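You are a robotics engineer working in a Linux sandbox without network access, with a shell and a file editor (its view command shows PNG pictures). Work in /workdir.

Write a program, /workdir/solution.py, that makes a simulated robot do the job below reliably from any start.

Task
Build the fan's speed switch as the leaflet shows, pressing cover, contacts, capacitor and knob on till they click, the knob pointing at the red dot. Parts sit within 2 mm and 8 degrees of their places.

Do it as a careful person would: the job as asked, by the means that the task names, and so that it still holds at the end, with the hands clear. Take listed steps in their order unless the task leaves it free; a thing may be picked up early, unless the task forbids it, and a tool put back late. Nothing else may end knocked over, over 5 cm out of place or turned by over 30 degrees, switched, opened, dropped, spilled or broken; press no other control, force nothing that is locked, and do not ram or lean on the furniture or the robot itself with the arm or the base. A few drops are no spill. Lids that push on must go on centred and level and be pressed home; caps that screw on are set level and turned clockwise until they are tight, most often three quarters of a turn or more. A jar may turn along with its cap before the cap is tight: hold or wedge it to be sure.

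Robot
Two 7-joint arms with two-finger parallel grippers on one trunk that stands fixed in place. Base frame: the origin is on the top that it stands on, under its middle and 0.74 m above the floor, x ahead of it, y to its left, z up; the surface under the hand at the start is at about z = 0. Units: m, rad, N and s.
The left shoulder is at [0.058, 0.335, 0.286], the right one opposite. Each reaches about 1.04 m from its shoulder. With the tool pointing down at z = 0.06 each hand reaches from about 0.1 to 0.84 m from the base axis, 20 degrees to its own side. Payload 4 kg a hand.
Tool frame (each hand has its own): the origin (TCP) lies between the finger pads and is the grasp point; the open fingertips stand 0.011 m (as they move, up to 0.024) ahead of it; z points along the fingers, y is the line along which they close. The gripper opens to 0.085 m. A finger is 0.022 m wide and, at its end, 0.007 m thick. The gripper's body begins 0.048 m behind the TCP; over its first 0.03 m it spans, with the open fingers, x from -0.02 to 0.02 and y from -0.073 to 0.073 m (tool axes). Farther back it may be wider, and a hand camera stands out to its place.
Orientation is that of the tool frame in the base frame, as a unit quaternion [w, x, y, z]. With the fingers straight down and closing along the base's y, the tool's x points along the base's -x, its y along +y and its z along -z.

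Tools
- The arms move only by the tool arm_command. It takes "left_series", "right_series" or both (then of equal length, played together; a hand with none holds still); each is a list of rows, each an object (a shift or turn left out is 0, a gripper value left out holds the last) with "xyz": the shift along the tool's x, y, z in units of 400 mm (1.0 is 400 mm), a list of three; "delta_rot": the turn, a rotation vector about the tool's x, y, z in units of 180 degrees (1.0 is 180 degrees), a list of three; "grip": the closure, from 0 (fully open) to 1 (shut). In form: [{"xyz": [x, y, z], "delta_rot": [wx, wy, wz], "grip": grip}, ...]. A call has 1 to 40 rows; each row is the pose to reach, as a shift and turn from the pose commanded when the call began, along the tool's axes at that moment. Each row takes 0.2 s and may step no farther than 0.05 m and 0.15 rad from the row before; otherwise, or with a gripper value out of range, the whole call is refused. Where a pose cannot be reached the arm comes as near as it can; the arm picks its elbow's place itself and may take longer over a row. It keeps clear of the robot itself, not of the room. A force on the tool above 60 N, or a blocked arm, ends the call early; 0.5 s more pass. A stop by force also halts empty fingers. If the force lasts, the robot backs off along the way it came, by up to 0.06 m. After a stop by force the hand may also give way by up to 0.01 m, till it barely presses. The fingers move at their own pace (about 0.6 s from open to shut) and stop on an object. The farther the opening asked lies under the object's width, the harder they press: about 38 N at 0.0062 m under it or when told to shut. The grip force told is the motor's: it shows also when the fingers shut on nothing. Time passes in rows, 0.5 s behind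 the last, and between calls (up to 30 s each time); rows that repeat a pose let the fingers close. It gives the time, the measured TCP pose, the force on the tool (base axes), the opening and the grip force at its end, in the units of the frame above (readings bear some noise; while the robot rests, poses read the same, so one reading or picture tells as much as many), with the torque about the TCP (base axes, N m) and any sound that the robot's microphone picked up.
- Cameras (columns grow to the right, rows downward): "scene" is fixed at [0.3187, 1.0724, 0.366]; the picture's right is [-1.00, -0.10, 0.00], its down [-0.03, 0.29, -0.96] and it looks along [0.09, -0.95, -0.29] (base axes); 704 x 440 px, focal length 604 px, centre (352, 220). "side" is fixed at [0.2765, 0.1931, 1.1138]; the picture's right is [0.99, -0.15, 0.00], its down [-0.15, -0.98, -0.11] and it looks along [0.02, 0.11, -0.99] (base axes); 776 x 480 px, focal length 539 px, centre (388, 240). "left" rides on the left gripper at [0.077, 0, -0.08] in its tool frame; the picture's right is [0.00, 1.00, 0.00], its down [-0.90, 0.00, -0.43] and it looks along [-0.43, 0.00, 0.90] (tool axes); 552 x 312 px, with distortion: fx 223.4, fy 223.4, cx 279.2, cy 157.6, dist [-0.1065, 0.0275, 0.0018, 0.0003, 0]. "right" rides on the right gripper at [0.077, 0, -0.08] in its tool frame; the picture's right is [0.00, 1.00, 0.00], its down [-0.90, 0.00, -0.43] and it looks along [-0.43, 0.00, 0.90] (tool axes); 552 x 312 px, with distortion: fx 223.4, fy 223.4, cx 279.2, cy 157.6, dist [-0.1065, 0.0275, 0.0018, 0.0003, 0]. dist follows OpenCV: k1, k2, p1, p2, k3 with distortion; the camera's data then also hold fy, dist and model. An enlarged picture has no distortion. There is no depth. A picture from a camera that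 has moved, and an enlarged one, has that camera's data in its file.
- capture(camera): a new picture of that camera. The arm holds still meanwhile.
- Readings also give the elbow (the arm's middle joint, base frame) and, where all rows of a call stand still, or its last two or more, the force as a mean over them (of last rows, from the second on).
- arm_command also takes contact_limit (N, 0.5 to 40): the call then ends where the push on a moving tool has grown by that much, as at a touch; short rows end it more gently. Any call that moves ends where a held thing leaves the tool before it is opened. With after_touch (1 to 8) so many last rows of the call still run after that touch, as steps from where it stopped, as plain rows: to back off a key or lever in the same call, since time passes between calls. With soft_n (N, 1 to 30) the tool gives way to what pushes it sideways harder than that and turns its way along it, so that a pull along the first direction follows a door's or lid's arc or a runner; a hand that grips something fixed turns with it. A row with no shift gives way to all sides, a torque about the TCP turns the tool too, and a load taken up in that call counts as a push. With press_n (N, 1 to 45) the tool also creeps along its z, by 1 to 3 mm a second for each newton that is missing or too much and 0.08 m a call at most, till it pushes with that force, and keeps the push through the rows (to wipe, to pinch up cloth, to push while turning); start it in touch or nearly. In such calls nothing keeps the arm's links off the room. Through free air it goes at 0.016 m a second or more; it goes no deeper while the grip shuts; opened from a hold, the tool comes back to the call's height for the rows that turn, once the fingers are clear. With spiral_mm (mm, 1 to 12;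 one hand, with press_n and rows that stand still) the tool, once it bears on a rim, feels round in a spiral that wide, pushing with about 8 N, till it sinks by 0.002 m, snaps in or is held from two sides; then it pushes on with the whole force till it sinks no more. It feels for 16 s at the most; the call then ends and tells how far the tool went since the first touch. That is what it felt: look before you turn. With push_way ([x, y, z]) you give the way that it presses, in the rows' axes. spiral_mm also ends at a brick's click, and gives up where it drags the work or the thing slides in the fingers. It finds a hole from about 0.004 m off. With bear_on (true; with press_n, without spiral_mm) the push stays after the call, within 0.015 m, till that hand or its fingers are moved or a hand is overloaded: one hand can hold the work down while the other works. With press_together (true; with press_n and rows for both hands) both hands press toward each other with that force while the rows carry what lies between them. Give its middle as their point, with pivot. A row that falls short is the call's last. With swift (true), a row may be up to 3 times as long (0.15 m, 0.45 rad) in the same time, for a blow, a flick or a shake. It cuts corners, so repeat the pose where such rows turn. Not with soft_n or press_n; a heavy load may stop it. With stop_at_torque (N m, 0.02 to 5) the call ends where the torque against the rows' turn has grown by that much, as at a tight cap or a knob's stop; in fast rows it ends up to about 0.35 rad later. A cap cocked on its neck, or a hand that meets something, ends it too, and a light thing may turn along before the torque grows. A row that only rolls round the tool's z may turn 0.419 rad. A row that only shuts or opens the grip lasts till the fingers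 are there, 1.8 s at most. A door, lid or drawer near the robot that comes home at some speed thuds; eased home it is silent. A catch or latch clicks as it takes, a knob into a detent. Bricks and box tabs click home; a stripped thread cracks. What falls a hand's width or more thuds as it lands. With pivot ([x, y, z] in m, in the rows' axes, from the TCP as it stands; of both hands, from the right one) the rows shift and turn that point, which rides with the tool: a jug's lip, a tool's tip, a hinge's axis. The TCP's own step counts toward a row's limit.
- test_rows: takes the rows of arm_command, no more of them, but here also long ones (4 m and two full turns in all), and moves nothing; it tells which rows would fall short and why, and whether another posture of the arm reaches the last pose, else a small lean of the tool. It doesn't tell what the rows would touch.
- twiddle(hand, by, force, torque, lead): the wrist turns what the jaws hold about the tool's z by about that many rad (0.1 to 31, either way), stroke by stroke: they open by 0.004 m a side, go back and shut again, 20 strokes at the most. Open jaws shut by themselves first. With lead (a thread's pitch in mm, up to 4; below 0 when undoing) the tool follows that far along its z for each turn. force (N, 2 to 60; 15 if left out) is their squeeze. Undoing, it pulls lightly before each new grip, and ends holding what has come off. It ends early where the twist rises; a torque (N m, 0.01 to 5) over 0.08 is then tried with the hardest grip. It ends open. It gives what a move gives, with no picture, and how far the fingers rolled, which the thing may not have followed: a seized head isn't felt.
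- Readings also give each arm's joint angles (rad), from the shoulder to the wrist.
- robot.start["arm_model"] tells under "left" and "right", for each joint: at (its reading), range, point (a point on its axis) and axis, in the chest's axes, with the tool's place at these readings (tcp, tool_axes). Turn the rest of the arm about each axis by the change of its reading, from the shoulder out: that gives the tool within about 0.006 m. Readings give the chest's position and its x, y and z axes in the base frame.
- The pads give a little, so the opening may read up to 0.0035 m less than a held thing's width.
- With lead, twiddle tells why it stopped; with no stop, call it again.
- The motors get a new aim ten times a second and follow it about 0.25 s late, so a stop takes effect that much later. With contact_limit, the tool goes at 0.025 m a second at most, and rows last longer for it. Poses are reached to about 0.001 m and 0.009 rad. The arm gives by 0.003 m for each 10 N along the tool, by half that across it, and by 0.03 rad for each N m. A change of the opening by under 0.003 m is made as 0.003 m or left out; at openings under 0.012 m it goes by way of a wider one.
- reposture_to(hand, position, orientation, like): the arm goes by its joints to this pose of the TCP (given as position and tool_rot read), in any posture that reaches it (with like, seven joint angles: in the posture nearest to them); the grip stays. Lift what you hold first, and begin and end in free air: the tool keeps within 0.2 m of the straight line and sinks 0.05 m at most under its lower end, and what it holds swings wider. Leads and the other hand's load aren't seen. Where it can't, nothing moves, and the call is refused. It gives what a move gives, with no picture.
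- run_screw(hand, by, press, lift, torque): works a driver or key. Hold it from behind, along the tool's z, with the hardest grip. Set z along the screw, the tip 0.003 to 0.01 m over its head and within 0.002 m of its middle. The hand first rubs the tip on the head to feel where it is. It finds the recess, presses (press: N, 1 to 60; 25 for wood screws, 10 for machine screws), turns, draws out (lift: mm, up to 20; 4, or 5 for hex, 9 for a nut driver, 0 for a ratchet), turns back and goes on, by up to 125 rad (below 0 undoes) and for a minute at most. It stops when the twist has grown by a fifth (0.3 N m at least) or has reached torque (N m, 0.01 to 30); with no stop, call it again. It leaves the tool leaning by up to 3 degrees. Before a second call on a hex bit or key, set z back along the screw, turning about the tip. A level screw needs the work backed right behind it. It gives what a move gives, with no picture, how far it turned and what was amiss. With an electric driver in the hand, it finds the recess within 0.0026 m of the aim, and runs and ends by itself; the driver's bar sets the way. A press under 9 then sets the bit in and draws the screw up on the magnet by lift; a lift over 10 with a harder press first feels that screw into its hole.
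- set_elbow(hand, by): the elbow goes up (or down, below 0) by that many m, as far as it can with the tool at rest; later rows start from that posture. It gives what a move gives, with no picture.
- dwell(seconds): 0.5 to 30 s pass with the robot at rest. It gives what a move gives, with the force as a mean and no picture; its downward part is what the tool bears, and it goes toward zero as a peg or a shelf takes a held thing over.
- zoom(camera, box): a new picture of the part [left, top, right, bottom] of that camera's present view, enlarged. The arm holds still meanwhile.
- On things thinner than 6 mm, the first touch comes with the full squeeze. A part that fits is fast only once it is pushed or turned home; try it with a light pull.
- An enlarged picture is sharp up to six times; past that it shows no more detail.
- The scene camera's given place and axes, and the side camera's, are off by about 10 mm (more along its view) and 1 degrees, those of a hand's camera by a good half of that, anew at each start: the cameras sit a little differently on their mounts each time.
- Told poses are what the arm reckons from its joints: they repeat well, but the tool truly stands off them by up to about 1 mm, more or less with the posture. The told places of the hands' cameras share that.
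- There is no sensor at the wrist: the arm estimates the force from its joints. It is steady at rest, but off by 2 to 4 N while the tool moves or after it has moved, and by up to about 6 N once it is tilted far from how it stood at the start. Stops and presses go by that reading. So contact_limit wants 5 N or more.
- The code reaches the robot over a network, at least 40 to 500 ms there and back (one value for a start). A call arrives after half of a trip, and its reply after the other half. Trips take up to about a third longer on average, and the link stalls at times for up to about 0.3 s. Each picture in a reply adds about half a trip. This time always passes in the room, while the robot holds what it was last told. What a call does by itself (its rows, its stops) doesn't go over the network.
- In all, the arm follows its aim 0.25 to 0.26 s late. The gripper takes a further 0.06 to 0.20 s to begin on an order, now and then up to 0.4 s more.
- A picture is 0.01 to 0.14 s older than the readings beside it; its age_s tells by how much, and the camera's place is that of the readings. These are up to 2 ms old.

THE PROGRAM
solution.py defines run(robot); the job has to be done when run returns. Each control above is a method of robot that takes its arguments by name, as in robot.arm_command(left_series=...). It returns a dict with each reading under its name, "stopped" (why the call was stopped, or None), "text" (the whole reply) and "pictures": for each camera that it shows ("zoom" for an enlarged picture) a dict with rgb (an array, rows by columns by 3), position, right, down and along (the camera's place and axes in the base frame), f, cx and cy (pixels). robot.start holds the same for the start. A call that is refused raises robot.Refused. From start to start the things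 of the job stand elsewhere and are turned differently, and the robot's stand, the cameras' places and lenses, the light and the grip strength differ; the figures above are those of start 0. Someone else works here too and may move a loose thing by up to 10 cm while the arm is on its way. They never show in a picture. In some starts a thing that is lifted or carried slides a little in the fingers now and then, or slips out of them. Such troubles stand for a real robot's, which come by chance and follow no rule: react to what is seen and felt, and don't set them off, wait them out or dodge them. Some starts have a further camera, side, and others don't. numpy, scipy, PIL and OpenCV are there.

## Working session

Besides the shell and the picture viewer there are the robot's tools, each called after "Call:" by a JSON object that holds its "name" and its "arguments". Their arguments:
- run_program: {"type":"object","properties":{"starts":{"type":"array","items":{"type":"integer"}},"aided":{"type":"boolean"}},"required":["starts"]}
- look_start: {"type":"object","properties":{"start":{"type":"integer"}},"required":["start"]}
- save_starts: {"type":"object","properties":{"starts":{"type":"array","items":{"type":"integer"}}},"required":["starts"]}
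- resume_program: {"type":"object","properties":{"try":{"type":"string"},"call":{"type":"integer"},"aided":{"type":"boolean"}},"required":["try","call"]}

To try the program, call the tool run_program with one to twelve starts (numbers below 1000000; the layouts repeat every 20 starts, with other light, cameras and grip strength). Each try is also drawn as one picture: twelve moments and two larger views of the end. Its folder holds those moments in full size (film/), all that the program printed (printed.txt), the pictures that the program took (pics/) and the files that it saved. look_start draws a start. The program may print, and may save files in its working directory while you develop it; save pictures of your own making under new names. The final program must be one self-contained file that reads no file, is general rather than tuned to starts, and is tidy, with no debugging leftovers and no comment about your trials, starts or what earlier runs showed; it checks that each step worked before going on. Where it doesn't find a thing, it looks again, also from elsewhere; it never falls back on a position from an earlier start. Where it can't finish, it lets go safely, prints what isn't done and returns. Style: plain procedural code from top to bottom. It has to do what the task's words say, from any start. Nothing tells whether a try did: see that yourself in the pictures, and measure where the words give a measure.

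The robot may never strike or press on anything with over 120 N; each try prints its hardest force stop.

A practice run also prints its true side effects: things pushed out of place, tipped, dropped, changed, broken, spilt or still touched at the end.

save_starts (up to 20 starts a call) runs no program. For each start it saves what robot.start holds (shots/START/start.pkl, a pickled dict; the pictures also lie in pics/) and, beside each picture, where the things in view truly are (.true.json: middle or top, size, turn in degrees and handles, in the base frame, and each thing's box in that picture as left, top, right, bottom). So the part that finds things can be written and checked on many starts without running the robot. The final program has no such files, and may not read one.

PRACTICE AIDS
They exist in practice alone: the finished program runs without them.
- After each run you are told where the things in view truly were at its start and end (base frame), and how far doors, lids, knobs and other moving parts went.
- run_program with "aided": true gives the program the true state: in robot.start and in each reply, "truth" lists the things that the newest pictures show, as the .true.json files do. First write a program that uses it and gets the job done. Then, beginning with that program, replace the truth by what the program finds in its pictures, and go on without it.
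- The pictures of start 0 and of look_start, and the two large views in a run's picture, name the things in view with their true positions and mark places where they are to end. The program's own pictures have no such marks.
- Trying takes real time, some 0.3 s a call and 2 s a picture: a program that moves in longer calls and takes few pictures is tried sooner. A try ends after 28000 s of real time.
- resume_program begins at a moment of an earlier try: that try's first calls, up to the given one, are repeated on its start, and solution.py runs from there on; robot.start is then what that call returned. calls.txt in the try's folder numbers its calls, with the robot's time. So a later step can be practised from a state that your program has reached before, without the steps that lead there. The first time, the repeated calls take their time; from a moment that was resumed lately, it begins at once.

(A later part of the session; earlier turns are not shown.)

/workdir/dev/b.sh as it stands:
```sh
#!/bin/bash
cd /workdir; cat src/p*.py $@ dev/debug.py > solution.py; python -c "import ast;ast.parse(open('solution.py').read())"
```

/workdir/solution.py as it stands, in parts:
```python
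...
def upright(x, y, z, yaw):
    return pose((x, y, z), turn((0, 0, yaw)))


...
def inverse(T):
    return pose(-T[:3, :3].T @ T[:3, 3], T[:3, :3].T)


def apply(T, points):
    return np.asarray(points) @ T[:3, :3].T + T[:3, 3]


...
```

Call:
{"name": "run_program", "arguments": {"starts": [562,563,564,565,566,567,568,569,577,579,580,598]}}

```text
start 562: the program ran to its end; ended at 584 s after 352 calls; force stops 0; side effects: none; picture: runs/048_start562/film.png
truly, at the start (base frame, m): weighted fan foot middle [0.382, 0.209, 0.025], turned -143.0 degrees; key spring middle [0.573, 0.455, 0.011], turned -136.0 degrees; red switch key middle [0.554, 0.349, 0.017], turned -136.0 degrees; key spring middle [0.542, 0.425, 0.011], turned -136.0 degrees; white switch key middle [0.617, 0.411, 0.017], turned -136.0 degrees; key spring middle [0.51, 0.394, 0.011], turned -136.0 degrees; yellow switch key middle [0.522, 0.319, 0.017], turned -136.0 degrees; key spring middle [0.479, 0.363, 0.011], turned -136.0 degrees; blue switch key middle [0.585, 0.38, 0.017], turned -136.0 degrees; latch bar middle [0.62, 0.313, 0.012], turned -136.0 degrees; contact block middle [0.217, 0.114, 0.016], turned -137.0 degrees; contact block middle [0.177, 0.076, 0.016], turned -137.0 degrees; contact block middle [0.136, 0.037, 0.016], turned -137.0 degrees; switch cover middle [0.267, -0.02, 0.014], turned -137.0 degrees; capacitor middle [0.247, 0.065, 0.019], turned -137.0 degrees; timer knob middle [0.183, 0.005, 0.013], turned -137.0 degrees
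truly, at the end (base frame, m): weighted fan foot middle [0.382, 0.209, 0.025], turned -143.0 degrees; key spring middle [0.346, 0.237, 0.031], turned -100.0 degrees; red switch key middle [0.387, 0.267, 0.05], turned -143.0 degrees; key spring middle [0.325, 0.22, 0.031], turned -101.0 degrees; white switch key middle [0.366, 0.252, 0.05], turned -143.0 degrees; key spring middle [0.366, 0.252, 0.031], turned -95.0 degrees; yellow switch key middle [0.346, 0.236, 0.05], turned -143.0 degrees; key spring middle [0.388, 0.268, 0.031], turned -103.0 degrees; blue switch key middle [0.325, 0.22, 0.05], turned -143.0 degrees; latch bar middle [0.371, 0.225, 0.032], turned -143.0 degrees; contact block middle [0.358, 0.176, 0.036], turned -145.0 degrees; contact block middle [0.379, 0.191, 0.036], turned -144.0 degrees; contact block middle [0.4, 0.207, 0.036], turned -142.0 degrees; switch cover middle [0.361, 0.238, 0.034], turned -143.0 degrees; capacitor middle [0.457, 0.203, 0.039], turned -143.0 degrees; timer knob middle [0.367, 0.132, 0.034], turned -142.0 degrees
The speed switch is built.

start 563: the program ran to its end; ended at 499 s after 363 calls; force stops 0; side effects: none; picture: runs/048_start563/film.png
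truly, at the start (base frame, m): weighted fan foot middle [0.357, 0.211, 0.025], turned -137.0 degrees; key spring middle [0.586, 0.448, 0.011], turned -138.0 degrees; red switch key middle [0.562, 0.343, 0.017], turned -138.0 degrees; key spring middle [0.553, 0.418, 0.011], turned -138.0 degrees; white switch key middle [0.627, 0.402, 0.017], turned -138.0 degrees; key spring middle [0.52, 0.389, 0.011], turned -138.0 degrees; yellow switch key middle [0.529, 0.313, 0.017], turned -138.0 degrees; key spring middle [0.488, 0.359, 0.011], turned -138.0 degrees; blue switch key middle [0.595, 0.372, 0.017], turned -138.0 degrees; latch bar middle [0.627, 0.304, 0.012], turned -138.0 degrees; contact block middle [0.225, 0.1, 0.016], turned -136.0 degrees; contact block middle [0.185, 0.061, 0.016], turned -136.0 degrees; contact block middle [0.145, 0.022, 0.016], turned -136.0 degrees; switch cover middle [0.278, -0.033, 0.014], turned -136.0 degrees; capacitor middle [0.256, 0.052, 0.019], turned -136.0 degrees; timer knob middle [0.193, -0.01, 0.013], turned -136.0 degrees
truly, at the end (base frame, m): weighted fan foot middle [0.357, 0.211, 0.025], turned -137.0 degrees; key spring middle [0.298, 0.215, 0.031], turned -97.0 degrees; red switch key middle [0.355, 0.269, 0.05], turned -137.0 degrees; key spring middle [0.355, 0.27, 0.031], turned -96.0 degrees; white switch key middle [0.336, 0.251, 0.05], turned -137.0 degrees; key spring middle [0.336, 0.251, 0.031], turned -96.0 degrees; yellow switch key middle [0.317, 0.234, 0.05], turned -137.0 degrees; key spring middle [0.317, 0.234, 0.031], turned -96.0 degrees; blue switch key middle [0.298, 0.216, 0.05], turned -137.0 degrees; latch bar middle [0.344, 0.225, 0.032], turned -137.0 degrees; contact block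 middle [0.337, 0.175, 0.036], turned -138.0 degrees; contact block middle [0.356, 0.193, 0.036], turned -137.0 degrees; contact block middle [0.375, 0.211, 0.036], turned -138.0 degrees; switch cover middle [0.332, 0.237, 0.034], turned -137.0 degrees; capacitor middle [0.432, 0.213, 0.039], turned -137.0 degrees; timer knob middle [0.351, 0.133, 0.034], turned -136.0 degrees
Trying again: the latch bar is not where it was.
The speed switch is built.

start 564: the program ran to its end; ended at 533 s after 370 calls; force stops 0; side effects: none; picture: runs/048_start564/film.png
truly, at the start (base frame, m): weighted fan foot middle [0.214, -0.085, 0.025], turned -84.0 degrees; key spring middle [0.153, 0.223, 0.011], turned -86.0 degrees; red switch key middle [0.221, 0.139, 0.017], turned -86.0 degrees; key spring middle [0.156, 0.179, 0.011], turned -86.0 degrees; white switch key middle [0.215, 0.227, 0.017], turned -86.0 degrees; key spring middle [0.159, 0.135, 0.011], turned -86.0 degrees; yellow switch key middle [0.224, 0.096, 0.017], turned -86.0 degrees; key spring middle [0.162, 0.091, 0.011], turned -86.0 degrees; blue switch key middle [0.218, 0.183, 0.017], turned -86.0 degrees; latch bar middle [0.291, 0.166, 0.012], turned -86.0 degrees; contact block middle [0.173, -0.262, 0.016], turned -91.0 degrees; contact block middle [0.172, -0.318, 0.016], turned -91.0 degrees; contact block middle [0.172, -0.374, 0.016], turned -91.0 degrees; switch cover middle [0.304, -0.32, 0.014], turned -91.0 degrees; capacitor middle [0.229, -0.275, 0.019], turned -91.0 degrees; timer knob middle [0.228, -0.363, 0.013], turned -91.0 degrees
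truly, at the end (base frame, m): weighted fan foot middle [0.214, -0.085, 0.025], turned -84.0 degrees; red switch key middle [0.167, -0.05, 0.05], turned -84.0 degrees; white switch key middle [0.169, -0.076, 0.05], turned -84.0 degrees; yellow switch key middle [0.172, -0.102, 0.05], turned -84.0 degrees; blue switch key middle [0.174, -0.128, 0.05], turned -84.0 degrees; latch bar middle [0.195, -0.087, 0.032], turned -84.0 degrees; contact block middle [0.225, -0.071, 0.036], turned -83.0 degrees; contact block middle [0.228, -0.096, 0.036], turned -84.0 degrees; contact block middle [0.23, -0.122, 0.036], turned -84.0 degrees; switch cover middle [0.179, -0.088, 0.034], turned -84.0 degrees; capacitor middle [0.259, -0.024, 0.039], turned -84.0 degrees; timer knob middle [0.272, -0.137, 0.034], turned -84.0 degrees; contact tray middle [0.244, -0.319, 0.006], turned -91.0 degrees; switch leaflet middle [0.515, -0.079, 0.133], turned -90.0 degrees; key tray middle [0.229, 0.162, 0.006], turned -86.0 degrees
The speed switch is built.

start 565: the program ran to its end; ended at 665 s after 431 calls; force stops 0; side effects: none; picture: runs/048_start565/film.png
truly, at the start (base frame, m): weighted fan foot middle [0.393, 0.215, 0.025], turned -133.0 degrees; key spring middle [0.558, 0.462, 0.011], turned -135.0 degrees; red switch key middle [0.539, 0.356, 0.017], turned -135.0 degrees; key spring middle [0.527, 0.431, 0.011], turned -135.0 degrees; white switch key middle [0.602, 0.418, 0.017], turned -135.0 degrees; key spring middle [0.496, 0.4, 0.011], turned -135.0 degrees; yellow switch key middle [0.508, 0.325, 0.017], turned -135.0 degrees; key spring middle [0.464, 0.369, 0.011], turned -135.0 degrees; blue switch key middle [0.57, 0.387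, 0.017], turned -135.0 degrees; latch bar middle [0.606, 0.321, 0.012], turned -135.0 degrees; contact block middle [0.229, 0.11, 0.016], turned -135.0 degrees; contact block middle [0.19, 0.07, 0.016], turned -135.0 degrees; contact block middle [0.151, 0.03, 0.016], turned -135.0 degrees; switch cover middle [0.284, -0.023, 0.014], turned -135.0 degrees; capacitor middle [0.261, 0.062, 0.019], turned -135.0 degrees; timer knob middle [0.199, -0.001, 0.013], turned -135.0 degrees
truly, at the end (base frame, m): weighted fan foot middle [0.392, 0.215, 0.025], turned -133.0 degrees; key spring middle [0.334, 0.218, 0.031], turned -78.0 degrees; red switch key middle [0.387, 0.274, 0.05], turned -134.0 degrees; key spring middle [0.388, 0.274, 0.031], turned -90.0 degrees; white switch key middle [0.369, 0.255, 0.05], turned -134.0 degrees; key spring middle [0.369, 0.255, 0.031], turned -85.0 degrees; yellow switch key middle [0.351, 0.236, 0.05], turned -133.0 degrees; key spring middle [0.352, 0.237, 0.031], turned -93.0 degrees; blue switch key middle [0.334, 0.217, 0.05], turned -134.0 degrees; latch bar middle [0.378, 0.229, 0.032], turned -133.0 degrees; contact block middle [0.41, 0.217, 0.036], turned -134.0 degrees; contact block middle [0.374, 0.179, 0.036], turned -134.0 degrees; contact block middle [0.392, 0.198, 0.036], turned -133.0 degrees; switch cover middle [0.366, 0.24, 0.034], turned -134.0 degrees; capacitor middle [0.467, 0.222, 0.038], turned -134.0 degrees; timer knob middle [0.39, 0.137, 0.034], turned -133.0 degrees
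Trying again: the latch bar does not go in.
Trying again: the latch bar does not go in.
The speed switch is built.

start 566: the program ran to its end; ended at 539 s after 354 calls; force stops 0; side effects: none; picture: runs/048_start566/film.png
truly, at the start (base frame, m): weighted fan foot middle [0.401, 0.2, 0.025], turned -140.0 degrees; key spring middle [0.551, 0.469, 0.011], turned -132.0 degrees; red switch key middle [0.538, 0.363, 0.017], turned -132.0 degrees; key spring middle [0.521, 0.437, 0.011], turned -132.0 degrees; white switch key middle [0.597, 0.428, 0.017], turned -132.0 degrees; key spring middle [0.492, 0.404, 0.011], turned -132.0 degrees; yellow switch key middle [0.508, 0.33, 0.017], turned -132.0 degrees; key spring middle [0.462, 0.372, 0.011], turned -132.0 degrees; blue switch key middle [0.567, 0.395, 0.017], turned -132.0 degrees; latch bar middle [0.606, 0.33, 0.012], turned -132.0 degrees; contact block middle [0.205, 0.147, 0.016], turned -133.0 degrees; contact block middle [0.167, 0.106, 0.016], turned -133.0 degrees; contact block middle [0.128, 0.065, 0.016], turned -133.0 degrees; switch cover middle [0.263, 0.016, 0.014], turned -133.0 degrees; capacitor middle [0.238, 0.1, 0.019], turned -133.0 degrees; timer knob middle [0.178, 0.035, 0.013], turned -133.0 degrees
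truly, at the end (base frame, m): weighted fan foot middle [0.401, 0.2, 0.025], turned -140.0 degrees; key spring middle [0.364, 0.226, 0.031], turned -120.0 degrees; red switch key middle [0.403, 0.259, 0.05], turned -140.0 degrees; key spring middle [0.343, 0.209, 0.031], turned -95.0 degrees; white switch key middle [0.383, 0.242, 0.05], turned -140.0 degrees; key spring middle [0.383, 0.243, 0.031], turned -96.0 degrees; yellow switch key middle [0.363, 0.225, 0.05], turned -140.0 degrees; key spring middle [0.403, 0.26, 0.031], turned -93.0 degrees; blue switch key middle [0.343, 0.209, 0.05], turned -140.0 degrees; latch bar middle [0.389, 0.216, 0.032], turned -140.0 degrees; contact block middle [0.379, 0.166, 0.036], turned -140.0 degrees; contact block middle [0.399, 0.183, 0.036], turned -140.0 degrees; contact block middle [0.419, 0.2, 0.036], turned -140.0 degrees; switch cover middle [0.378, 0.228, 0.034], turned -140.0 degrees; capacitor middle [0.476, 0.198, 0.039], turned -140.0 degrees; timer knob middle [0.391, 0.123, 0.034], turned -139.0 degrees
The speed switch is built.

start 567: the program ran to its end; ended at 560 s after 359 calls; force stops 0; side effects: none; picture: runs/048_start567/film.png
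truly, at the start (base frame, m): weighted fan foot middle [0.398, 0.205, 0.025], turned -130.0 degrees; key spring middle [0.552, 0.479, 0.011], turned -137.0 degrees; red switch key middle [0.53, 0.374, 0.017], turned -137.0 degrees; key spring middle [0.52, 0.449, 0.011], turned -137.0 degrees; white switch key middle [0.594, 0.434, 0.017], turned -137.0 degrees; key spring middle [0.488, 0.419, 0.011], turned -137.0 degrees; yellow switch key middle [0.498, 0.344, 0.017], turned -137.0 degrees; key spring middle [0.456, 0.389, 0.011], turned -137.0 degrees; blue switch key middle [0.562, 0.404, 0.017], turned -137.0 degrees; latch bar middle [0.595, 0.337, 0.012], turned -137.0 degrees; contact block middle [0.195, 0.136, 0.016], turned -130.0 degrees; contact block middle [0.159, 0.093, 0.016], turned -130.0 degrees; contact block middle [0.123, 0.051, 0.016], turned -130.0 degrees; switch cover middle [0.26, 0.008, 0.014], turned -130.0 degrees; capacitor middle [0.23, 0.091, 0.019], turned -130.0 degrees; timer knob middle [0.173, 0.024, 0.013], turned -130.0 degrees
truly, at the end (base frame, m): weighted fan foot middle [0.398, 0.205, 0.025], turned -130.0 degrees; key spring middle [0.34, 0.203, 0.031], turned -119.0 degrees; red switch key middle [0.389, 0.263, 0.05], turned -130.0 degrees; key spring middle [0.356, 0.223, 0.031], turned -85.0 degrees; white switch key middle [0.373, 0.243, 0.05], turned -130.0 degrees; key spring middle [0.389, 0.262, 0.031], turned -92.0 degrees; yellow switch key middle [0.356, 0.223, 0.05], turned -130.0 degrees; key spring middle [0.373, 0.243, 0.031], turned -84.0 degrees; blue switch key middle [0.339, 0.203, 0.05], turned -130.0 degrees; latch bar middle [0.383, 0.218, 0.032], turned -130.0 degrees; contact block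 middle [0.416, 0.207, 0.036], turned -130.0 degrees; contact block middle [0.382, 0.167, 0.036], turned -129.0 degrees; contact block middle [0.399, 0.187, 0.036], turned -129.0 degrees; switch cover middle [0.37, 0.228, 0.034], turned -130.0 degrees; capacitor middle [0.472, 0.216, 0.039], turned -129.0 degrees; timer knob middle [0.401, 0.127, 0.034], turned -130.0 degrees
The speed switch is built.

start 568: the program ran to its end; ended at 485 s after 358 calls; force stops 1, the hardest at 60 N; side effects: none; picture: runs/048_start568/film.png
truly, at the start (base frame, m): weighted fan foot middle [0.379, 0.209, 0.025], turned -148.0 degrees; key spring middle [0.548, 0.474, 0.011], turned -136.0 degrees; red switch key middle [0.528, 0.368, 0.017], turned -136.0 degrees; key spring middle [0.516, 0.444, 0.011], turned -136.0 degrees; white switch key middle [0.591, 0.43, 0.017], turned -136.0 degrees; key spring middle [0.485, 0.413, 0.011], turned -136.0 degrees; yellow switch key middle [0.496, 0.338, 0.017], turned -136.0 degrees; key spring middle [0.453, 0.382, 0.011], turned -136.0 degrees; blue switch key middle [0.559, 0.399, 0.017], turned -136.0 degrees; latch bar middle [0.594, 0.332, 0.012], turned -136.0 degrees; contact block middle [0.206, 0.122, 0.016], turned -135.0 degrees; contact block middle [0.167, 0.082, 0.016], turned -135.0 degrees; contact block middle [0.127, 0.043, 0.016], turned -135.0 degrees; switch cover middle [0.26, -0.01, 0.014], turned -135.0 degrees; capacitor middle [0.237, 0.074, 0.019], turned -135.0 degrees; timer knob middle [0.176, 0.012, 0.013], turned -135.0 degrees
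truly, at the end (base frame, m): weighted fan foot middle [0.379, 0.209, 0.025], turned -148.0 degrees; key spring middle [0.324, 0.225, 0.031], turned -132.0 degrees; red switch key middle [0.389, 0.266, 0.05], turned -148.0 degrees; key spring middle [0.389, 0.267, 0.031], turned -108.0 degrees; white switch key middle [0.367, 0.253, 0.05], turned -148.0 degrees; key spring middle [0.345, 0.239, 0.031], turned -108.0 degrees; yellow switch key middle [0.345, 0.239, 0.05], turned -148.0 degrees; key spring middle [0.367, 0.253, 0.031], turned -102.0 degrees; blue switch key middle [0.323, 0.225, 0.05], turned -148.0 degrees; latch bar middle [0.369, 0.225, 0.032], turned -148.0 degrees; contact block middle [0.353, 0.178, 0.036], turned -149.0 degrees; contact block middle [0.397, 0.205, 0.036], turned -148.0 degrees; contact block middle [0.375, 0.191, 0.036], turned -147.0 degrees; switch cover middle [0.36, 0.239, 0.034], turned -148.0 degrees; capacitor middle [0.453, 0.196, 0.039], turned -148.0 degrees; timer knob middle [0.358, 0.134, 0.034], turned -147.0 degrees
Trying again: the latch bar is not where it was.
The speed switch is built.

start 569: the program ran to its end; ended at 526 s after 371 calls; force stops 0; side effects: none; picture: runs/048_start569/film.png
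truly, at the start (base frame, m): weighted fan foot middle [0.374, 0.223, 0.025], turned -126.0 degrees; key spring middle [0.567, 0.462, 0.011], turned -135.0 degrees; red switch key middle [0.548, 0.356, 0.017], turned -135.0 degrees; key spring middle [0.535, 0.431, 0.011], turned -135.0 degrees; white switch key middle [0.61, 0.417, 0.017], turned -135.0 degrees; key spring middle [0.504, 0.4, 0.011], turned -135.0 degrees; yellow switch key middle [0.516, 0.325, 0.017], turned -135.0 degrees; key spring middle [0.473, 0.369, 0.011], turned -135.0 degrees; blue switch key middle [0.579, 0.386, 0.017], turned -135.0 degrees; latch bar middle [0.614, 0.32, 0.012], turned -135.0 degrees; contact block middle [0.213, 0.125, 0.016], turned -139.0 degrees; contact block middle [0.171, 0.088, 0.016], turned -139.0 degrees; contact block middle [0.129, 0.052, 0.016], turned -139.0 degrees; switch cover middle [0.258, -0.011, 0.014], turned -139.0 degrees; capacitor middle [0.241, 0.075, 0.019], turned -139.0 degrees; timer knob middle [0.175, 0.017, 0.013], turned -139.0 degrees
truly, at the end (base frame, m): weighted fan foot middle [0.374, 0.223, 0.025], turned -126.0 degrees; key spring middle [0.315, 0.216, 0.031], turned -92.0 degrees; red switch key middle [0.361, 0.28, 0.05], turned -126.0 degrees; key spring middle [0.331, 0.238, 0.031], turned -79.0 degrees; white switch key middle [0.346, 0.259, 0.05], turned -126.0 degrees; key spring middle [0.346, 0.259, 0.031], turned -81.0 degrees; yellow switch key middle [0.331, 0.237, 0.05], turned -126.0 degrees; key spring middle [0.361, 0.28, 0.031], turned -81.0 degrees; blue switch key middle [0.315, 0.216, 0.05], turned -126.0 degrees; latch bar middle [0.358, 0.234, 0.032], turned -126.0 degrees; contact block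 middle [0.376, 0.205, 0.036], turned -126.0 degrees; contact block middle [0.361, 0.184, 0.036], turned -126.0 degrees; contact block middle [0.391, 0.226, 0.036], turned -126.0 degrees; switch cover middle [0.345, 0.244, 0.034], turned -126.0 degrees; capacitor middle [0.447, 0.239, 0.039], turned -126.0 degrees; timer knob middle [0.382, 0.145, 0.034], turned -125.0 degrees
Trying again: the spring is not where it was.
The speed switch is built.

start 577: the program ran to its end; ended at 579 s after 400 calls; force stops 0; side effects: none; picture: runs/048_start577/film.png
truly, at the start (base frame, m): weighted fan foot middle [0.232, -0.101, 0.025], turned -87.0 degrees; key spring middle [0.156, 0.215, 0.011], turned -88.0 degrees; red switch key middle [0.221, 0.129, 0.017], turned -88.0 degrees; key spring middle [0.157, 0.171, 0.011], turned -88.0 degrees; white switch key middle [0.218, 0.217, 0.017], turned -88.0 degrees; key spring middle [0.159, 0.127, 0.011], turned -88.0 degrees; yellow switch key middle [0.222, 0.085, 0.017], turned -88.0 degrees; key spring middle [0.161, 0.083, 0.011], turned -88.0 degrees; blue switch key middle [0.219, 0.173, 0.017], turned -88.0 degrees; latch bar middle [0.292, 0.154, 0.012], turned -88.0 degrees; contact block middle [0.168, -0.269, 0.016], turned -90.0 degrees; contact block middle [0.168, -0.325, 0.016], turned -90.0 degrees; contact block middle [0.168, -0.381, 0.016], turned -90.0 degrees; switch cover middle [0.3, -0.325, 0.014], turned -90.0 degrees; capacitor middle [0.224, -0.281, 0.019], turned -90.0 degrees; timer knob middle [0.224, -0.369, 0.013], turned -90.0 degrees
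truly, at the end (base frame, m): weighted fan foot middle [0.232, -0.101, 0.025], turned -87.0 degrees; key spring middle [0.19, -0.142, 0.031], turned -56.0 degrees; red switch key middle [0.185, -0.065, 0.05], turned -88.0 degrees; white switch key middle [0.187, -0.091, 0.05], turned -87.0 degrees; yellow switch key middle [0.188, -0.117, 0.05], turned -87.0 degrees; key spring middle [0.187, -0.09, 0.031], turned -88.0 degrees; blue switch key middle [0.19, -0.143, 0.05], turned -87.0 degrees; latch bar middle [0.212, -0.102, 0.032], turned -87.0 degrees; contact block middle [0.244, -0.113, 0.036], turned -86.0 degrees; contact block middle [0.246, -0.139, 0.036], turned -87.0 degrees; contact block middle [0.243, -0.087, 0.036], turned -87.0 degrees; switch cover middle [0.196, -0.103, 0.034], turned -87.0 degrees; capacitor middle [0.278, -0.042, 0.038], turned -86.0 degrees; timer knob middle [0.287, -0.156, 0.034], turned -87.0 degrees; contact tray middle [0.24, -0.325, 0.006], turned -90.0 degrees; switch leaflet middle [0.505, -0.081, 0.133], turned -88.0 degrees
Trying again: the fingers met something on their way down to the latch bar.
The speed switch is built.

start 579: the program ran to its end; ended at 556 s after 386 calls; force stops 1, the hardest at 60 N; side effects: none; picture: runs/048_start579/film.png
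truly, at the start (base frame, m): weighted fan foot middle [0.188, 0.124, 0.025], turned -99.0 degrees; key spring middle [0.185, 0.429, 0.011], turned -90.0 degrees; red switch key middle [0.247, 0.341, 0.017], turned -90.0 degrees; key spring middle [0.185, 0.385, 0.011], turned -90.0 degrees; white switch key middle [0.247, 0.429, 0.017], turned -90.0 degrees; key spring middle [0.185, 0.341, 0.011], turned -90.0 degrees; yellow switch key middle [0.247, 0.297, 0.017], turned -90.0 degrees; key spring middle [0.185, 0.297, 0.011], turned -90.0 degrees; blue switch key middle [0.247, 0.385, 0.017], turned -90.0 degrees; latch bar middle [0.319, 0.363, 0.012], turned -90.0 degrees; contact block middle [0.167, -0.068, 0.016], turned -88.0 degrees; contact block middle [0.169, -0.124, 0.016], turned -88.0 degrees; contact block middle [0.171, -0.18, 0.016], turned -88.0 degrees; switch cover middle [0.301, -0.119, 0.014], turned -88.0 degrees; capacitor middle [0.223, -0.078, 0.019], turned -88.0 degrees; timer knob middle [0.226, -0.166, 0.013], turned -88.0 degrees
truly, at the end (base frame, m): weighted fan foot middle [0.188, 0.124, 0.025], turned -99.0 degrees; key spring middle [0.138, 0.092, 0.031], turned -100.0 degrees; red switch key middle [0.15, 0.169, 0.05], turned -99.0 degrees; key spring middle [0.146, 0.143, 0.031], turned -96.0 degrees; white switch key middle [0.146, 0.143, 0.05], turned -99.0 degrees; key spring middle [0.142, 0.118, 0.031], turned -102.0 degrees; yellow switch key middle [0.142, 0.118, 0.05], turned -100.0 degrees; key spring middle [0.15, 0.169, 0.031], turned -39.0 degrees; blue switch key middle [0.138, 0.092, 0.05], turned -99.0 degrees; latch bar middle [0.168, 0.127, 0.032], turned -99.0 degrees; contact block middle [0.197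, 0.109, 0.036], turned -100.0 degrees; contact block middle [0.201, 0.135, 0.036], turned -99.0 degrees; contact block middle [0.193, 0.083, 0.036], turned -99.0 degrees; switch cover middle [0.152, 0.129, 0.034], turned -99.0 degrees; capacitor middle [0.246, 0.171, 0.039], turned -99.0 degrees; timer knob middle [0.23, 0.058, 0.034], turned -99.0 degrees
The speed switch is built.

start 580: the program ran to its end; ended at 547 s after 360 calls; force stops 0; side effects: none; picture: runs/048_start580/film.png
truly, at the start (base frame, m): weighted fan foot middle [0.346, 0.22, 0.025], turned -131.0 degrees; key spring middle [0.536, 0.465, 0.011], turned -118.0 degrees; red switch key middle [0.548, 0.358, 0.017], turned -118.0 degrees; key spring middle [0.515, 0.426, 0.011], turned -118.0 degrees; white switch key middle [0.59, 0.435, 0.017], turned -118.0 degrees; key spring middle [0.494, 0.387, 0.011], turned -118.0 degrees; yellow switch key middle [0.528, 0.319, 0.017], turned -118.0 degrees; key spring middle [0.473, 0.348, 0.011], turned -118.0 degrees; blue switch key middle [0.569, 0.396, 0.017], turned -118.0 degrees; latch bar middle [0.622, 0.343, 0.012], turned -118.0 degrees; contact block middle [0.211, 0.115, 0.016], turned -135.0 degrees; contact block middle [0.172, 0.076, 0.016], turned -135.0 degrees; contact block middle [0.132, 0.036, 0.016], turned -135.0 degrees; switch cover middle [0.265, -0.018, 0.014], turned -135.0 degrees; capacitor middle [0.243, 0.067, 0.019], turned -135.0 degrees; timer knob middle [0.18, 0.005, 0.013], turned -135.0 degrees
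truly, at the end (base frame, m): weighted fan foot middle [0.346, 0.22, 0.025], turned -131.0 degrees; key spring middle [0.287, 0.22, 0.031], turned -101.0 degrees; red switch key middle [0.338, 0.278, 0.05], turned -131.0 degrees; key spring middle [0.321, 0.259, 0.031], turned -67.0 degrees; white switch key middle [0.321, 0.259, 0.05], turned -131.0 degrees; key spring middle [0.304, 0.239, 0.031], turned -69.0 degrees; yellow switch key middle [0.304, 0.239, 0.05], turned -131.0 degrees; key spring middle [0.338, 0.279, 0.031], turned -67.0 degrees; blue switch key middle [0.287, 0.219, 0.05], turned -131.0 degrees; latch bar middle [0.331, 0.233, 0.032], turned -131.0 degrees; contact block middle [0.346, 0.203, 0.036], turned -131.0 degrees; contact block middle [0.33, 0.183, 0.036], turned -131.0 degrees; contact block middle [0.364, 0.222, 0.036], turned -131.0 degrees; switch cover middle [0.319, 0.244, 0.034], turned -131.0 degrees; capacitor middle [0.42, 0.23, 0.039], turned -131.0 degrees; timer knob middle [0.348, 0.142, 0.034], turned -130.0 degrees
The speed switch is built.

start 598: the program ran to its end; ended at 556 s after 380 calls; force stops 0; side effects: none; picture: runs/048_start598/film.png
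truly, at the start (base frame, m): weighted fan foot middle [0.368, -0.184, 0.025], turned -56.0 degrees; red switch key middle [0.234, -0.011, 0.017], turned -44.0 degrees; key spring middle [0.159, -0.026, 0.011], turned -44.0 degrees; white switch key middle [0.17, 0.05, 0.017], turned -44.0 degrees; key spring middle [0.191, -0.056, 0.011], turned -44.0 degrees; yellow switch key middle [0.266, -0.041, 0.017], turned -44.0 degrees; key spring middle [0.223, -0.086, 0.011], turned -44.0 degrees; blue switch key middle [0.202, 0.019, 0.017], turned -44.0 degrees; latch bar middle [0.267, 0.056, 0.012], turned -44.0 degrees; contact block middle [0.447, -0.357, 0.016], turned -46.0 degrees; contact block middle [0.486, -0.397, 0.016], turned -46.0 degrees; contact block middle [0.525, -0.437, 0.016], turned -46.0 degrees; switch cover middle [0.581, -0.305, 0.014], turned -46.0 degrees; capacitor middle [0.496, -0.326, 0.019], turned -46.0 degrees; timer knob middle [0.557, -0.39, 0.013], turned -46.0 degrees; contact tray middle [0.538, -0.347, 0.006], turned -46.0 degrees
truly, at the end (base frame, m): weighted fan foot middle [0.368, -0.184, 0.025], turned -56.0 degrees; red switch key middle [0.309, -0.177, 0.05], turned -56.0 degrees; white switch key middle [0.324, -0.198, 0.05], turned -56.0 degrees; yellow switch key middle [0.339, -0.22, 0.05], turned -56.0 degrees; key spring middle [0.324, -0.198, 0.031], turned -161.0 degrees; blue switch key middle [0.354, -0.241, 0.05], turned -56.0 degrees; latch bar middle [0.351, -0.195, 0.032], turned -56.0 degrees; contact block middle [0.4, -0.21, 0.036], turned -57.0 degrees; contact block middle [0.37, -0.166, 0.036], turned -56.0 degrees; contact block middle [0.385, -0.188, 0.036], turned -56.0 degrees; switch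 cover middle [0.338, -0.204, 0.034], turned -56.0 degrees; capacitor middle [0.377, -0.11, 0.039], turned -55.0 degrees; timer knob middle [0.443, -0.203, 0.034], turned -56.0 degrees; switch leaflet middle [0.58, 0.014, 0.133], turned -44.0 degrees; contact tray middle [0.538, -0.347, 0.006], turned -46.0 degrees; key tray middle [0.225, 0.011, 0.006], turned -44.0 degrees
The speed switch is built.
```

```bash
cd /workdir; ls runs/048_start568; head -3 runs/048_start568/calls.txt | cut -c1-200; for s in 568 579; do echo == $s; grep -n -i -B4 "60\.\|force" runs/048_start$s/calls.txt | grep -i -B4 "stop" | cut -c1-220 | head -12; done; sed -n 40,110p runs/048_start565/calls.txt | cut -c1-130
```

```text
calls.txt
film
film.png
pics
printed.txt
solution.py
1 2.0 s arm_command
2 3.8 s arm_command
3 5.7 s arm_command
== 568
== 579
40 52.9 s zoom
41 54.0 s test_rows
42 56.2 s arm_command
43 58.4 s arm_command
44 58.5 s capture
45 59.5 s set_elbow
46 60.0 s test_rows
47 62.0 s arm_command
48 62.1 s zoom
49 62.3 s zoom
50 62.4 s zoom
51 62.5 s zoom
52 62.7 s zoom
53 62.8 s zoom
54 72.8 s test_rows
55 75.2 s arm_command
56 77.5 s arm_command
57 78.7 s set_elbow
58 78.7 s zoom
59 82.8 s arm_command
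60 82.9 s zoom
61 84.2 s arm_command
62 86.5 s arm_command
63 88.4 s arm_command
64 88.5 s zoom
65 91.7 s arm_command
66 91.7 s zoom
67 92.0 s zoom
68 94.0 s arm_command
69 103.4 s arm_command
70 105.4 s arm_command
71 108.0 s arm_command
72 112.2 s arm_command
73 113.6 s arm_command
74 115.8 s arm_command
75 116.3 s test_rows
76 117.7 s arm_command
77 117.8 s zoom
78 117.9 s zoom
79 118.0 s zoom
80 118.2 s zoom
81 118.3 s zoom
82 118.4 s zoom
83 124.8 s test_rows
84 126.2 s arm_command
85 126.3 s zoom
86 130.4 s arm_command
87 130.5 s zoom
88 132.0 s arm_command
89 135.2 s arm_command
90 135.3 s zoom
91 138.4 s arm_command
92 138.5 s zoom
93 138.7 s zoom
94 140.8 s arm_command
95 157.6 s arm_command
96 159.6 s arm_command
97 162.2 s arm_command
98 166.4 s arm_command
99 168.0 s arm_command
100 170.2 s arm_command
101 170.7 s test_rows
102 173.1 s arm_command
103 173.2 s zoom
104 173.3 s zoom
105 173.4 s zoom
106 173.6 s zoom
107 173.7 s zoom
108 173.9 s zoom
109 181.3 s test_rows
110 182.5 s arm_command
```

```bash
cd /workdir; dev/b.sh
```

```text
(no output)
```

Call:
{"name": "run_program", "arguments": {"starts": [565,568,577,579], "aided": true}}

```text
start 565: the program ran to its end; ended at 551 s after 366 calls; force stops 0; side effects: none; picture: runs/049_start565/film.png
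truly, at the start (base frame, m): weighted fan foot middle [0.393, 0.215, 0.025], turned -133.0 degrees; key spring middle [0.558, 0.462, 0.011], turned -135.0 degrees; red switch key middle [0.539, 0.356, 0.017], turned -135.0 degrees; key spring middle [0.527, 0.431, 0.011], turned -135.0 degrees; white switch key middle [0.602, 0.418, 0.017], turned -135.0 degrees; key spring middle [0.496, 0.4, 0.011], turned -135.0 degrees; yellow switch key middle [0.508, 0.325, 0.017], turned -135.0 degrees; key spring middle [0.464, 0.369, 0.011], turned -135.0 degrees; blue switch key middle [0.57, 0.387, 0.017], turned -135.0 degrees; latch bar middle [0.606, 0.321, 0.012], turned -135.0 degrees; contact block middle [0.229, 0.11, 0.016], turned -135.0 degrees; contact block middle [0.19, 0.07, 0.016], turned -135.0 degrees; contact block middle [0.151, 0.03, 0.016], turned -135.0 degrees; switch cover middle [0.284, -0.023, 0.014], turned -135.0 degrees; capacitor middle [0.261, 0.062, 0.019], turned -135.0 degrees; timer knob middle [0.199, -0.001, 0.013], turned -135.0 degrees
truly, at the end (base frame, m): weighted fan foot middle [0.393, 0.215, 0.025], turned -133.0 degrees; key spring middle [0.334, 0.217, 0.031], turned -90.0 degrees; red switch key middle [0.388, 0.273, 0.05], turned -134.0 degrees; key spring middle [0.351, 0.236, 0.031], turned -91.0 degrees; white switch key middle [0.37, 0.254, 0.05], turned -133.0 degrees; key spring middle [0.37, 0.254, 0.031], turned -94.0 degrees; yellow switch key middle [0.352, 0.235, 0.05], turned -133.0 degrees; key spring middle [0.388, 0.273, 0.031], turned -95.0 degrees; blue switch key middle [0.334, 0.216, 0.05], turned -133.0 degrees; latch bar middle [0.378, 0.228, 0.032], turned -133.0 degrees; contact block middle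 [0.41, 0.216, 0.036], turned -133.0 degrees; contact block middle [0.375, 0.178, 0.036], turned -133.0 degrees; contact block middle [0.393, 0.197, 0.036], turned -133.0 degrees; switch cover middle [0.367, 0.239, 0.034], turned -133.0 degrees; capacitor middle [0.468, 0.221, 0.039], turned -133.0 degrees; timer knob middle [0.391, 0.137, 0.034], turned -133.0 degrees
The speed switch is built.

start 568: the program ran to its end; ended at 517 s after 351 calls; force stops 0; side effects: none; picture: runs/049_start568/film.png
truly, at the start (base frame, m): weighted fan foot middle [0.379, 0.209, 0.025], turned -148.0 degrees; key spring middle [0.548, 0.474, 0.011], turned -136.0 degrees; red switch key middle [0.528, 0.368, 0.017], turned -136.0 degrees; key spring middle [0.516, 0.444, 0.011], turned -136.0 degrees; white switch key middle [0.591, 0.43, 0.017], turned -136.0 degrees; key spring middle [0.485, 0.413, 0.011], turned -136.0 degrees; yellow switch key middle [0.496, 0.338, 0.017], turned -136.0 degrees; key spring middle [0.453, 0.382, 0.011], turned -136.0 degrees; blue switch key middle [0.559, 0.399, 0.017], turned -136.0 degrees; latch bar middle [0.594, 0.332, 0.012], turned -136.0 degrees; contact block middle [0.206, 0.122, 0.016], turned -135.0 degrees; contact block middle [0.167, 0.082, 0.016], turned -135.0 degrees; contact block middle [0.127, 0.043, 0.016], turned -135.0 degrees; switch cover middle [0.26, -0.01, 0.014], turned -135.0 degrees; capacitor middle [0.237, 0.074, 0.019], turned -135.0 degrees; timer knob middle [0.176, 0.012, 0.013], turned -135.0 degrees
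truly, at the end (base frame, m): weighted fan foot middle [0.38, 0.209, 0.025], turned -148.0 degrees; key spring middle [0.368, 0.253, 0.031], turned -134.0 degrees; red switch key middle [0.389, 0.267, 0.05], turned -148.0 degrees; key spring middle [0.345, 0.239, 0.031], turned -103.0 degrees; white switch key middle [0.367, 0.253, 0.05], turned -148.0 degrees; key spring middle [0.389, 0.267, 0.031], turned -108.0 degrees; yellow switch key middle [0.345, 0.239, 0.05], turned -148.0 degrees; key spring middle [0.323, 0.225, 0.031], turned -108.0 degrees; blue switch key middle [0.323, 0.225, 0.05], turned -148.0 degrees; latch bar middle [0.369, 0.225, 0.032], turned -148.0 degrees; contact block middle [0.375, 0.191, 0.036], turned -147.0 degrees; contact block middle [0.397, 0.205, 0.036], turned -148.0 degrees; contact block middle [0.353, 0.178, 0.036], turned -148.0 degrees; switch cover middle [0.36, 0.239, 0.034], turned -147.0 degrees; capacitor middle [0.454, 0.196, 0.038], turned -147.0 degrees; timer knob middle [0.358, 0.134, 0.034], turned -148.0 degrees
The speed switch is built.

start 577: the program ran to its end; ended at 547 s after 376 calls; force stops 0; side effects: none; picture: runs/049_start577/film.png
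truly, at the start (base frame, m): weighted fan foot middle [0.232, -0.101, 0.025], turned -87.0 degrees; key spring middle [0.156, 0.215, 0.011], turned -88.0 degrees; red switch key middle [0.221, 0.129, 0.017], turned -88.0 degrees; key spring middle [0.157, 0.171, 0.011], turned -88.0 degrees; white switch key middle [0.218, 0.217, 0.017], turned -88.0 degrees; key spring middle [0.159, 0.127, 0.011], turned -88.0 degrees; yellow switch key middle [0.222, 0.085, 0.017], turned -88.0 degrees; key spring middle [0.161, 0.083, 0.011], turned -88.0 degrees; blue switch key middle [0.219, 0.173, 0.017], turned -88.0 degrees; latch bar middle [0.292, 0.154, 0.012], turned -88.0 degrees; contact block middle [0.168, -0.269, 0.016], turned -90.0 degrees; contact block middle [0.168, -0.325, 0.016], turned -90.0 degrees; contact block middle [0.168, -0.381, 0.016], turned -90.0 degrees; switch cover middle [0.3, -0.325, 0.014], turned -90.0 degrees; capacitor middle [0.224, -0.281, 0.019], turned -90.0 degrees; timer knob middle [0.224, -0.369, 0.013], turned -90.0 degrees
truly, at the end (base frame, m): weighted fan foot middle [0.232, -0.101, 0.025], turned -87.0 degrees; key spring middle [0.186, -0.063, 0.031], turned -28.0 degrees; red switch key middle [0.186, -0.064, 0.05], turned -87.0 degrees; white switch key middle [0.188, -0.09, 0.05], turned -87.0 degrees; yellow switch key middle [0.189, -0.116, 0.05], turned -87.0 degrees; key spring middle [0.189, -0.116, 0.031], turned -83.0 degrees; blue switch key middle [0.19, -0.142, 0.05], turned -87.0 degrees; latch bar middle [0.213, -0.102, 0.032], turned -87.0 degrees; contact block middle [0.246, -0.139, 0.036], turned -86.0 degrees; contact block middle [0.245, -0.113, 0.036], turned -88.0 degrees; contact block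 middle [0.244, -0.088, 0.037], turned -87.0 degrees; switch cover middle [0.196, -0.103, 0.034], turned -87.0 degrees; capacitor middle [0.279, -0.042, 0.038], turned -87.0 degrees; timer knob middle [0.287, -0.156, 0.034], turned -87.0 degrees; contact tray middle [0.24, -0.325, 0.006], turned -90.0 degrees; switch leaflet middle [0.505, -0.081, 0.133], turned -88.0 degrees
The speed switch is built.

start 579: the program ran to its end; ended at 615 s after 404 calls; force stops 0; side effects: none; picture: runs/049_start579/film.png
truly, at the start (base frame, m): weighted fan foot middle [0.188, 0.124, 0.025], turned -99.0 degrees; key spring middle [0.185, 0.429, 0.011], turned -90.0 degrees; red switch key middle [0.247, 0.341, 0.017], turned -90.0 degrees; key spring middle [0.185, 0.385, 0.011], turned -90.0 degrees; white switch key middle [0.247, 0.429, 0.017], turned -90.0 degrees; key spring middle [0.185, 0.341, 0.011], turned -90.0 degrees; yellow switch key middle [0.247, 0.297, 0.017], turned -90.0 degrees; key spring middle [0.185, 0.297, 0.011], turned -90.0 degrees; blue switch key middle [0.247, 0.385, 0.017], turned -90.0 degrees; latch bar middle [0.319, 0.363, 0.012], turned -90.0 degrees; contact block middle [0.167, -0.068, 0.016], turned -88.0 degrees; contact block middle [0.169, -0.124, 0.016], turned -88.0 degrees; contact block middle [0.171, -0.18, 0.016], turned -88.0 degrees; switch cover middle [0.301, -0.119, 0.014], turned -88.0 degrees; capacitor middle [0.223, -0.078, 0.019], turned -88.0 degrees; timer knob middle [0.226, -0.166, 0.013], turned -88.0 degrees
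truly, at the end (base frame, m): weighted fan foot middle [0.188, 0.124, 0.025], turned -99.0 degrees; key spring middle [0.138, 0.092, 0.031], turned -96.0 degrees; red switch key middle [0.15, 0.169, 0.05], turned -99.0 degrees; key spring middle [0.142, 0.119, 0.031], turned -99.0 degrees; white switch key middle [0.146, 0.143, 0.05], turned -99.0 degrees; key spring middle [0.146, 0.144, 0.031], turned -99.0 degrees; yellow switch key middle [0.142, 0.117, 0.05], turned -99.0 degrees; key spring middle [0.151, 0.17, 0.031], turned -38.0 degrees; blue switch key middle [0.138, 0.092, 0.05], turned -99.0 degrees; latch bar middle [0.168, 0.127, 0.032], turned -99.0 degrees; contact block middle [0.193, 0.083, 0.036], turned -100.0 degrees; contact block middle [0.201, 0.135, 0.036], turned -99.0 degrees; contact block middle [0.197, 0.109, 0.036], turned -100.0 degrees; switch cover middle [0.152, 0.129, 0.034], turned -99.0 degrees; capacitor middle [0.246, 0.171, 0.039], turned -99.0 degrees; timer knob middle [0.23, 0.058, 0.034], turned -99.0 degrees
Trying again: the white key is not where it was.
The speed switch is built.
```

```bash
cd /workdir; ls runs/048_start565/pics | grep -v json | sed -n 18,62p | tr '\n' ' '; cat runs/048_start565/pics/$(ls runs/048_start565/pics | grep json | sed -n 30p) | head -c 900; sed -n 110,135p runs/048_start565/calls.txt | tr '\n' ';'
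```

```text
062_zoom.png 063_zoom.png 070_zoom.png 072_zoom.png 077_zoom.png 080_zoom.png 081_zoom.png 093_zoom.png 094_zoom.png 095_zoom.png 096_zoom.png 098_zoom.png 099_zoom.png 103_zoom.png 105_zoom.png 109_zoom.png 111_zoom.png 112_zoom.png 125_zoom.png 126_zoom.png 127_zoom.png 128_zoom.png 129_zoom.png 130_zoom.png 134_zoom.png 138_zoom.png 145_zoom.png 150_zoom.png 152_zoom.png 156_zoom.png 158_zoom.png 159_zoom.png 167_zoom.png 168_zoom.png 172_zoom.png 174_zoom.png 178_zoom.png 180_zoom.png 181_zoom.png 185_zoom.png 188_zoom.png 191_zoom.png 194_zoom.png 196_zoom.png 197_zoom.png {"position": [0.6612, 0.4063, 0.25], "right": [0.7209, -0.6931, -0.0022], "down": [-0.6237, -0.6501, 0.4339], "along": [-0.3022, -0.3114, -0.9009], "f": 521.5, "cx": 88.9, "cy": 50.3, "age_s": 0.102}110 182.5 s arm_command;111 182.6 s zoom;112 183.1 s test_rows;113 186.2 s arm_command;114 188.9 s arm_command;115 189.0 s zoom;116 189.6 s test_rows;117 192.6 s arm_command;118 195.6 s arm_command;119 198.6 s arm_command;120 200.2 s set_elbow;121 200.3 s zoom;122 230.4 s test_rows;123 232.6 s arm_command;124 234.6 s arm_command;125 234.7 s zoom;126 238.8 s arm_command;127 238.9 s zoom;128 240.4 s arm_command;129 243.6 s arm_command;130 243.7 s zoom;131 246.8 s arm_command;132 246.9 s zoom;133 247.1 s zoom;134 249.2 s arm_command;135 250.8 s arm_command;
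```

```bash
cd /workdir; cat > /tmp/m.py <<'EOF'
import cv2,numpy as np,sys
run=sys.argv[1]; cols=int(sys.argv[2]); ims=[]
for n in sys.argv[3:]:
    im=cv2.imread(f'runs/{run}/pics/{int(n):03d}_zoom.png'); im=cv2.resize(im,(480,272)); cv2.putText(im,n,(3,14),0,0.5,(255,0,255),1); ims.append(im)
while len(ims)%cols: ims.append(np.zeros_like(ims[0]))
cv2.imwrite('dev/m.png',np.vstack([np.hstack(ims[i:i+cols]) for i in range(0,len(ims),cols)]))
EOF
python /tmp/m.py 048_start565 4 70 72 80 81 103 105 111 112 134 138 145 150 152 156 158 159
```

```text
(no output)
```

View /workdir/dev/m.png

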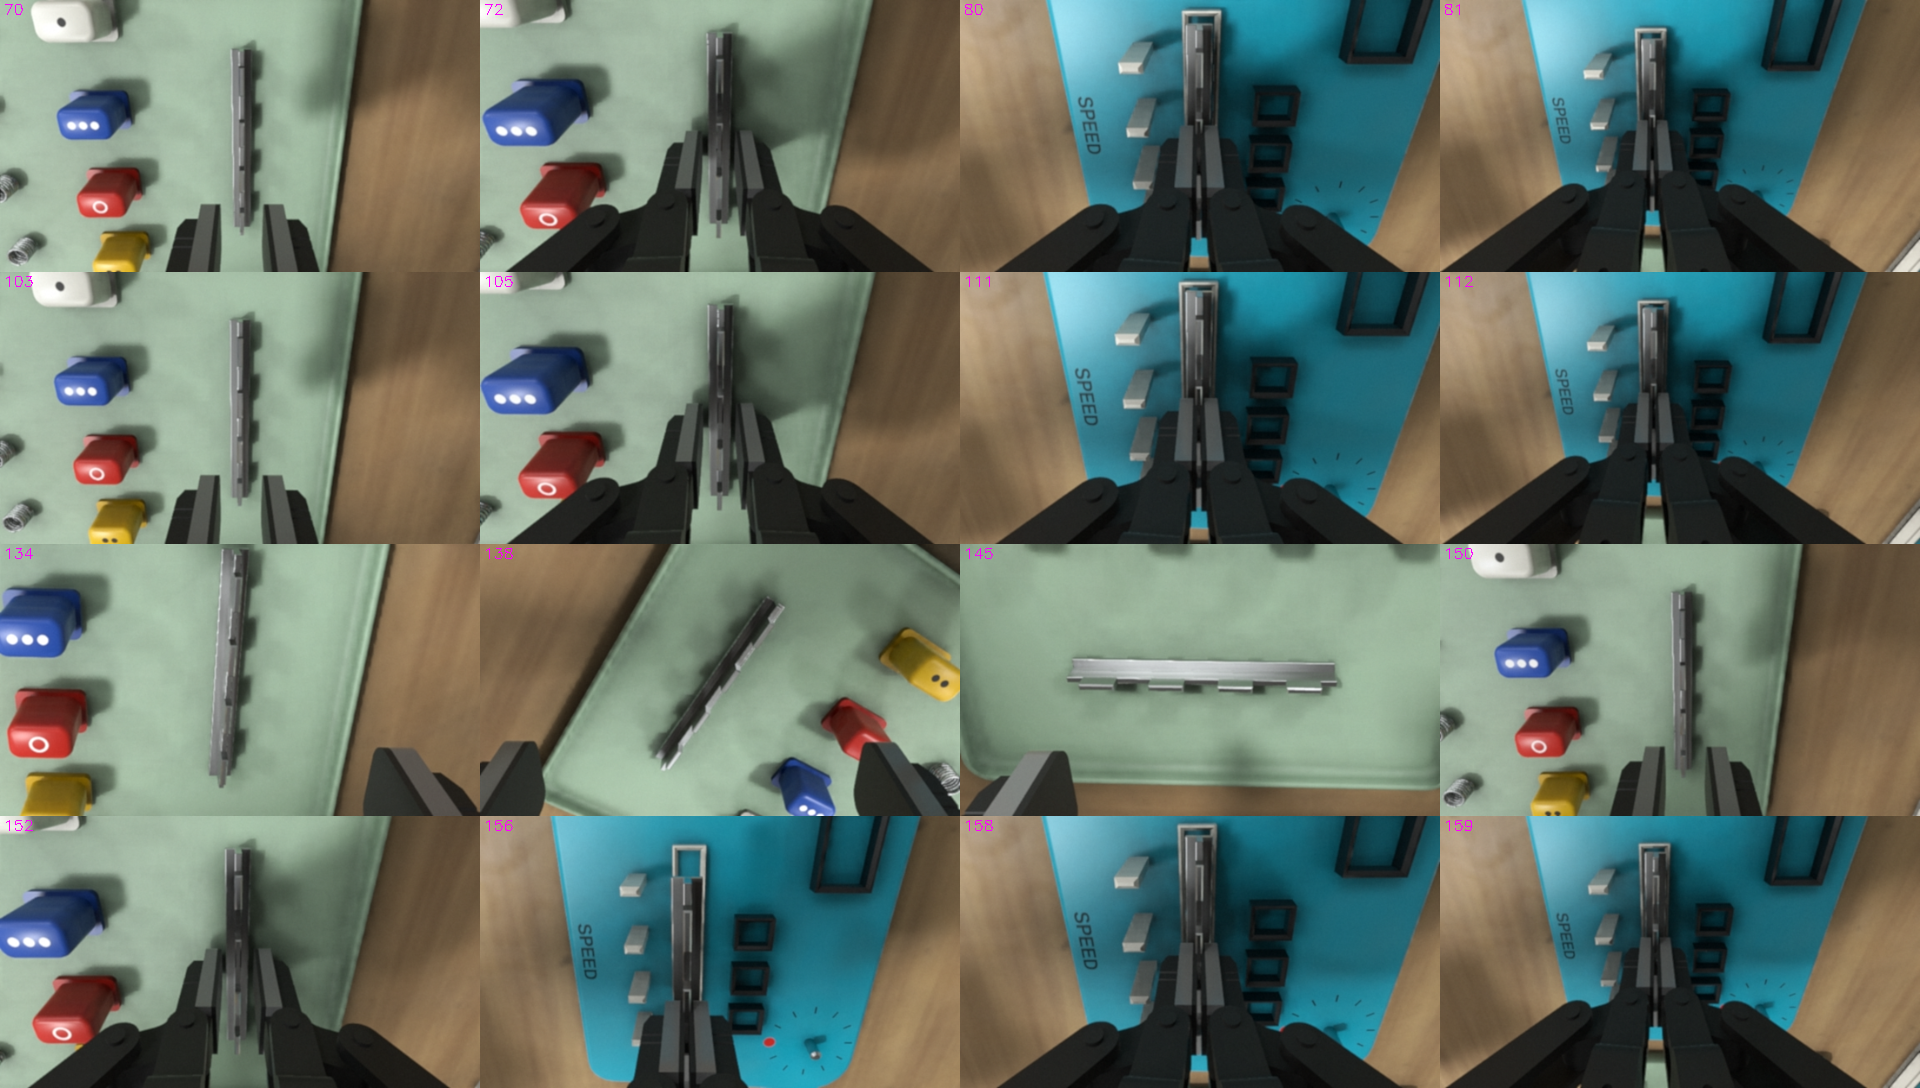

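```bash
cd /workdir; cat src/p*.py > solution.py; cat >> solution.py <<'EOF'

def run(robot):
    np.set_printoptions(suppress=True,precision=4,linewidth=200)
    r=robot.start; print([l for l in r['text'].split('\n') if l.startswith(('left_pos','left_ft','left_mom','left_open','heard','stop')) or not l.startswith(('left','right','chest'))])
    r=robot.capture(camera='left')
    tr={t['name']:t for t in r['truth']}
    f,b=tr['weighted fan foot'],tr['latch bar']
    F=upright(*f['centre'][:2],0,np.radians(f['yaw']))
    print({k:b[k] for k in b if k in('centre','yaw','tilt','size')},f['centre'],f['yaw'])
    print('bar in foot',apply(inverse(F),b['centre'])*1e3,'tool in foot',apply(inverse(F),r['left_position'])*1e3)
EOF
```

```text
(no output)
```

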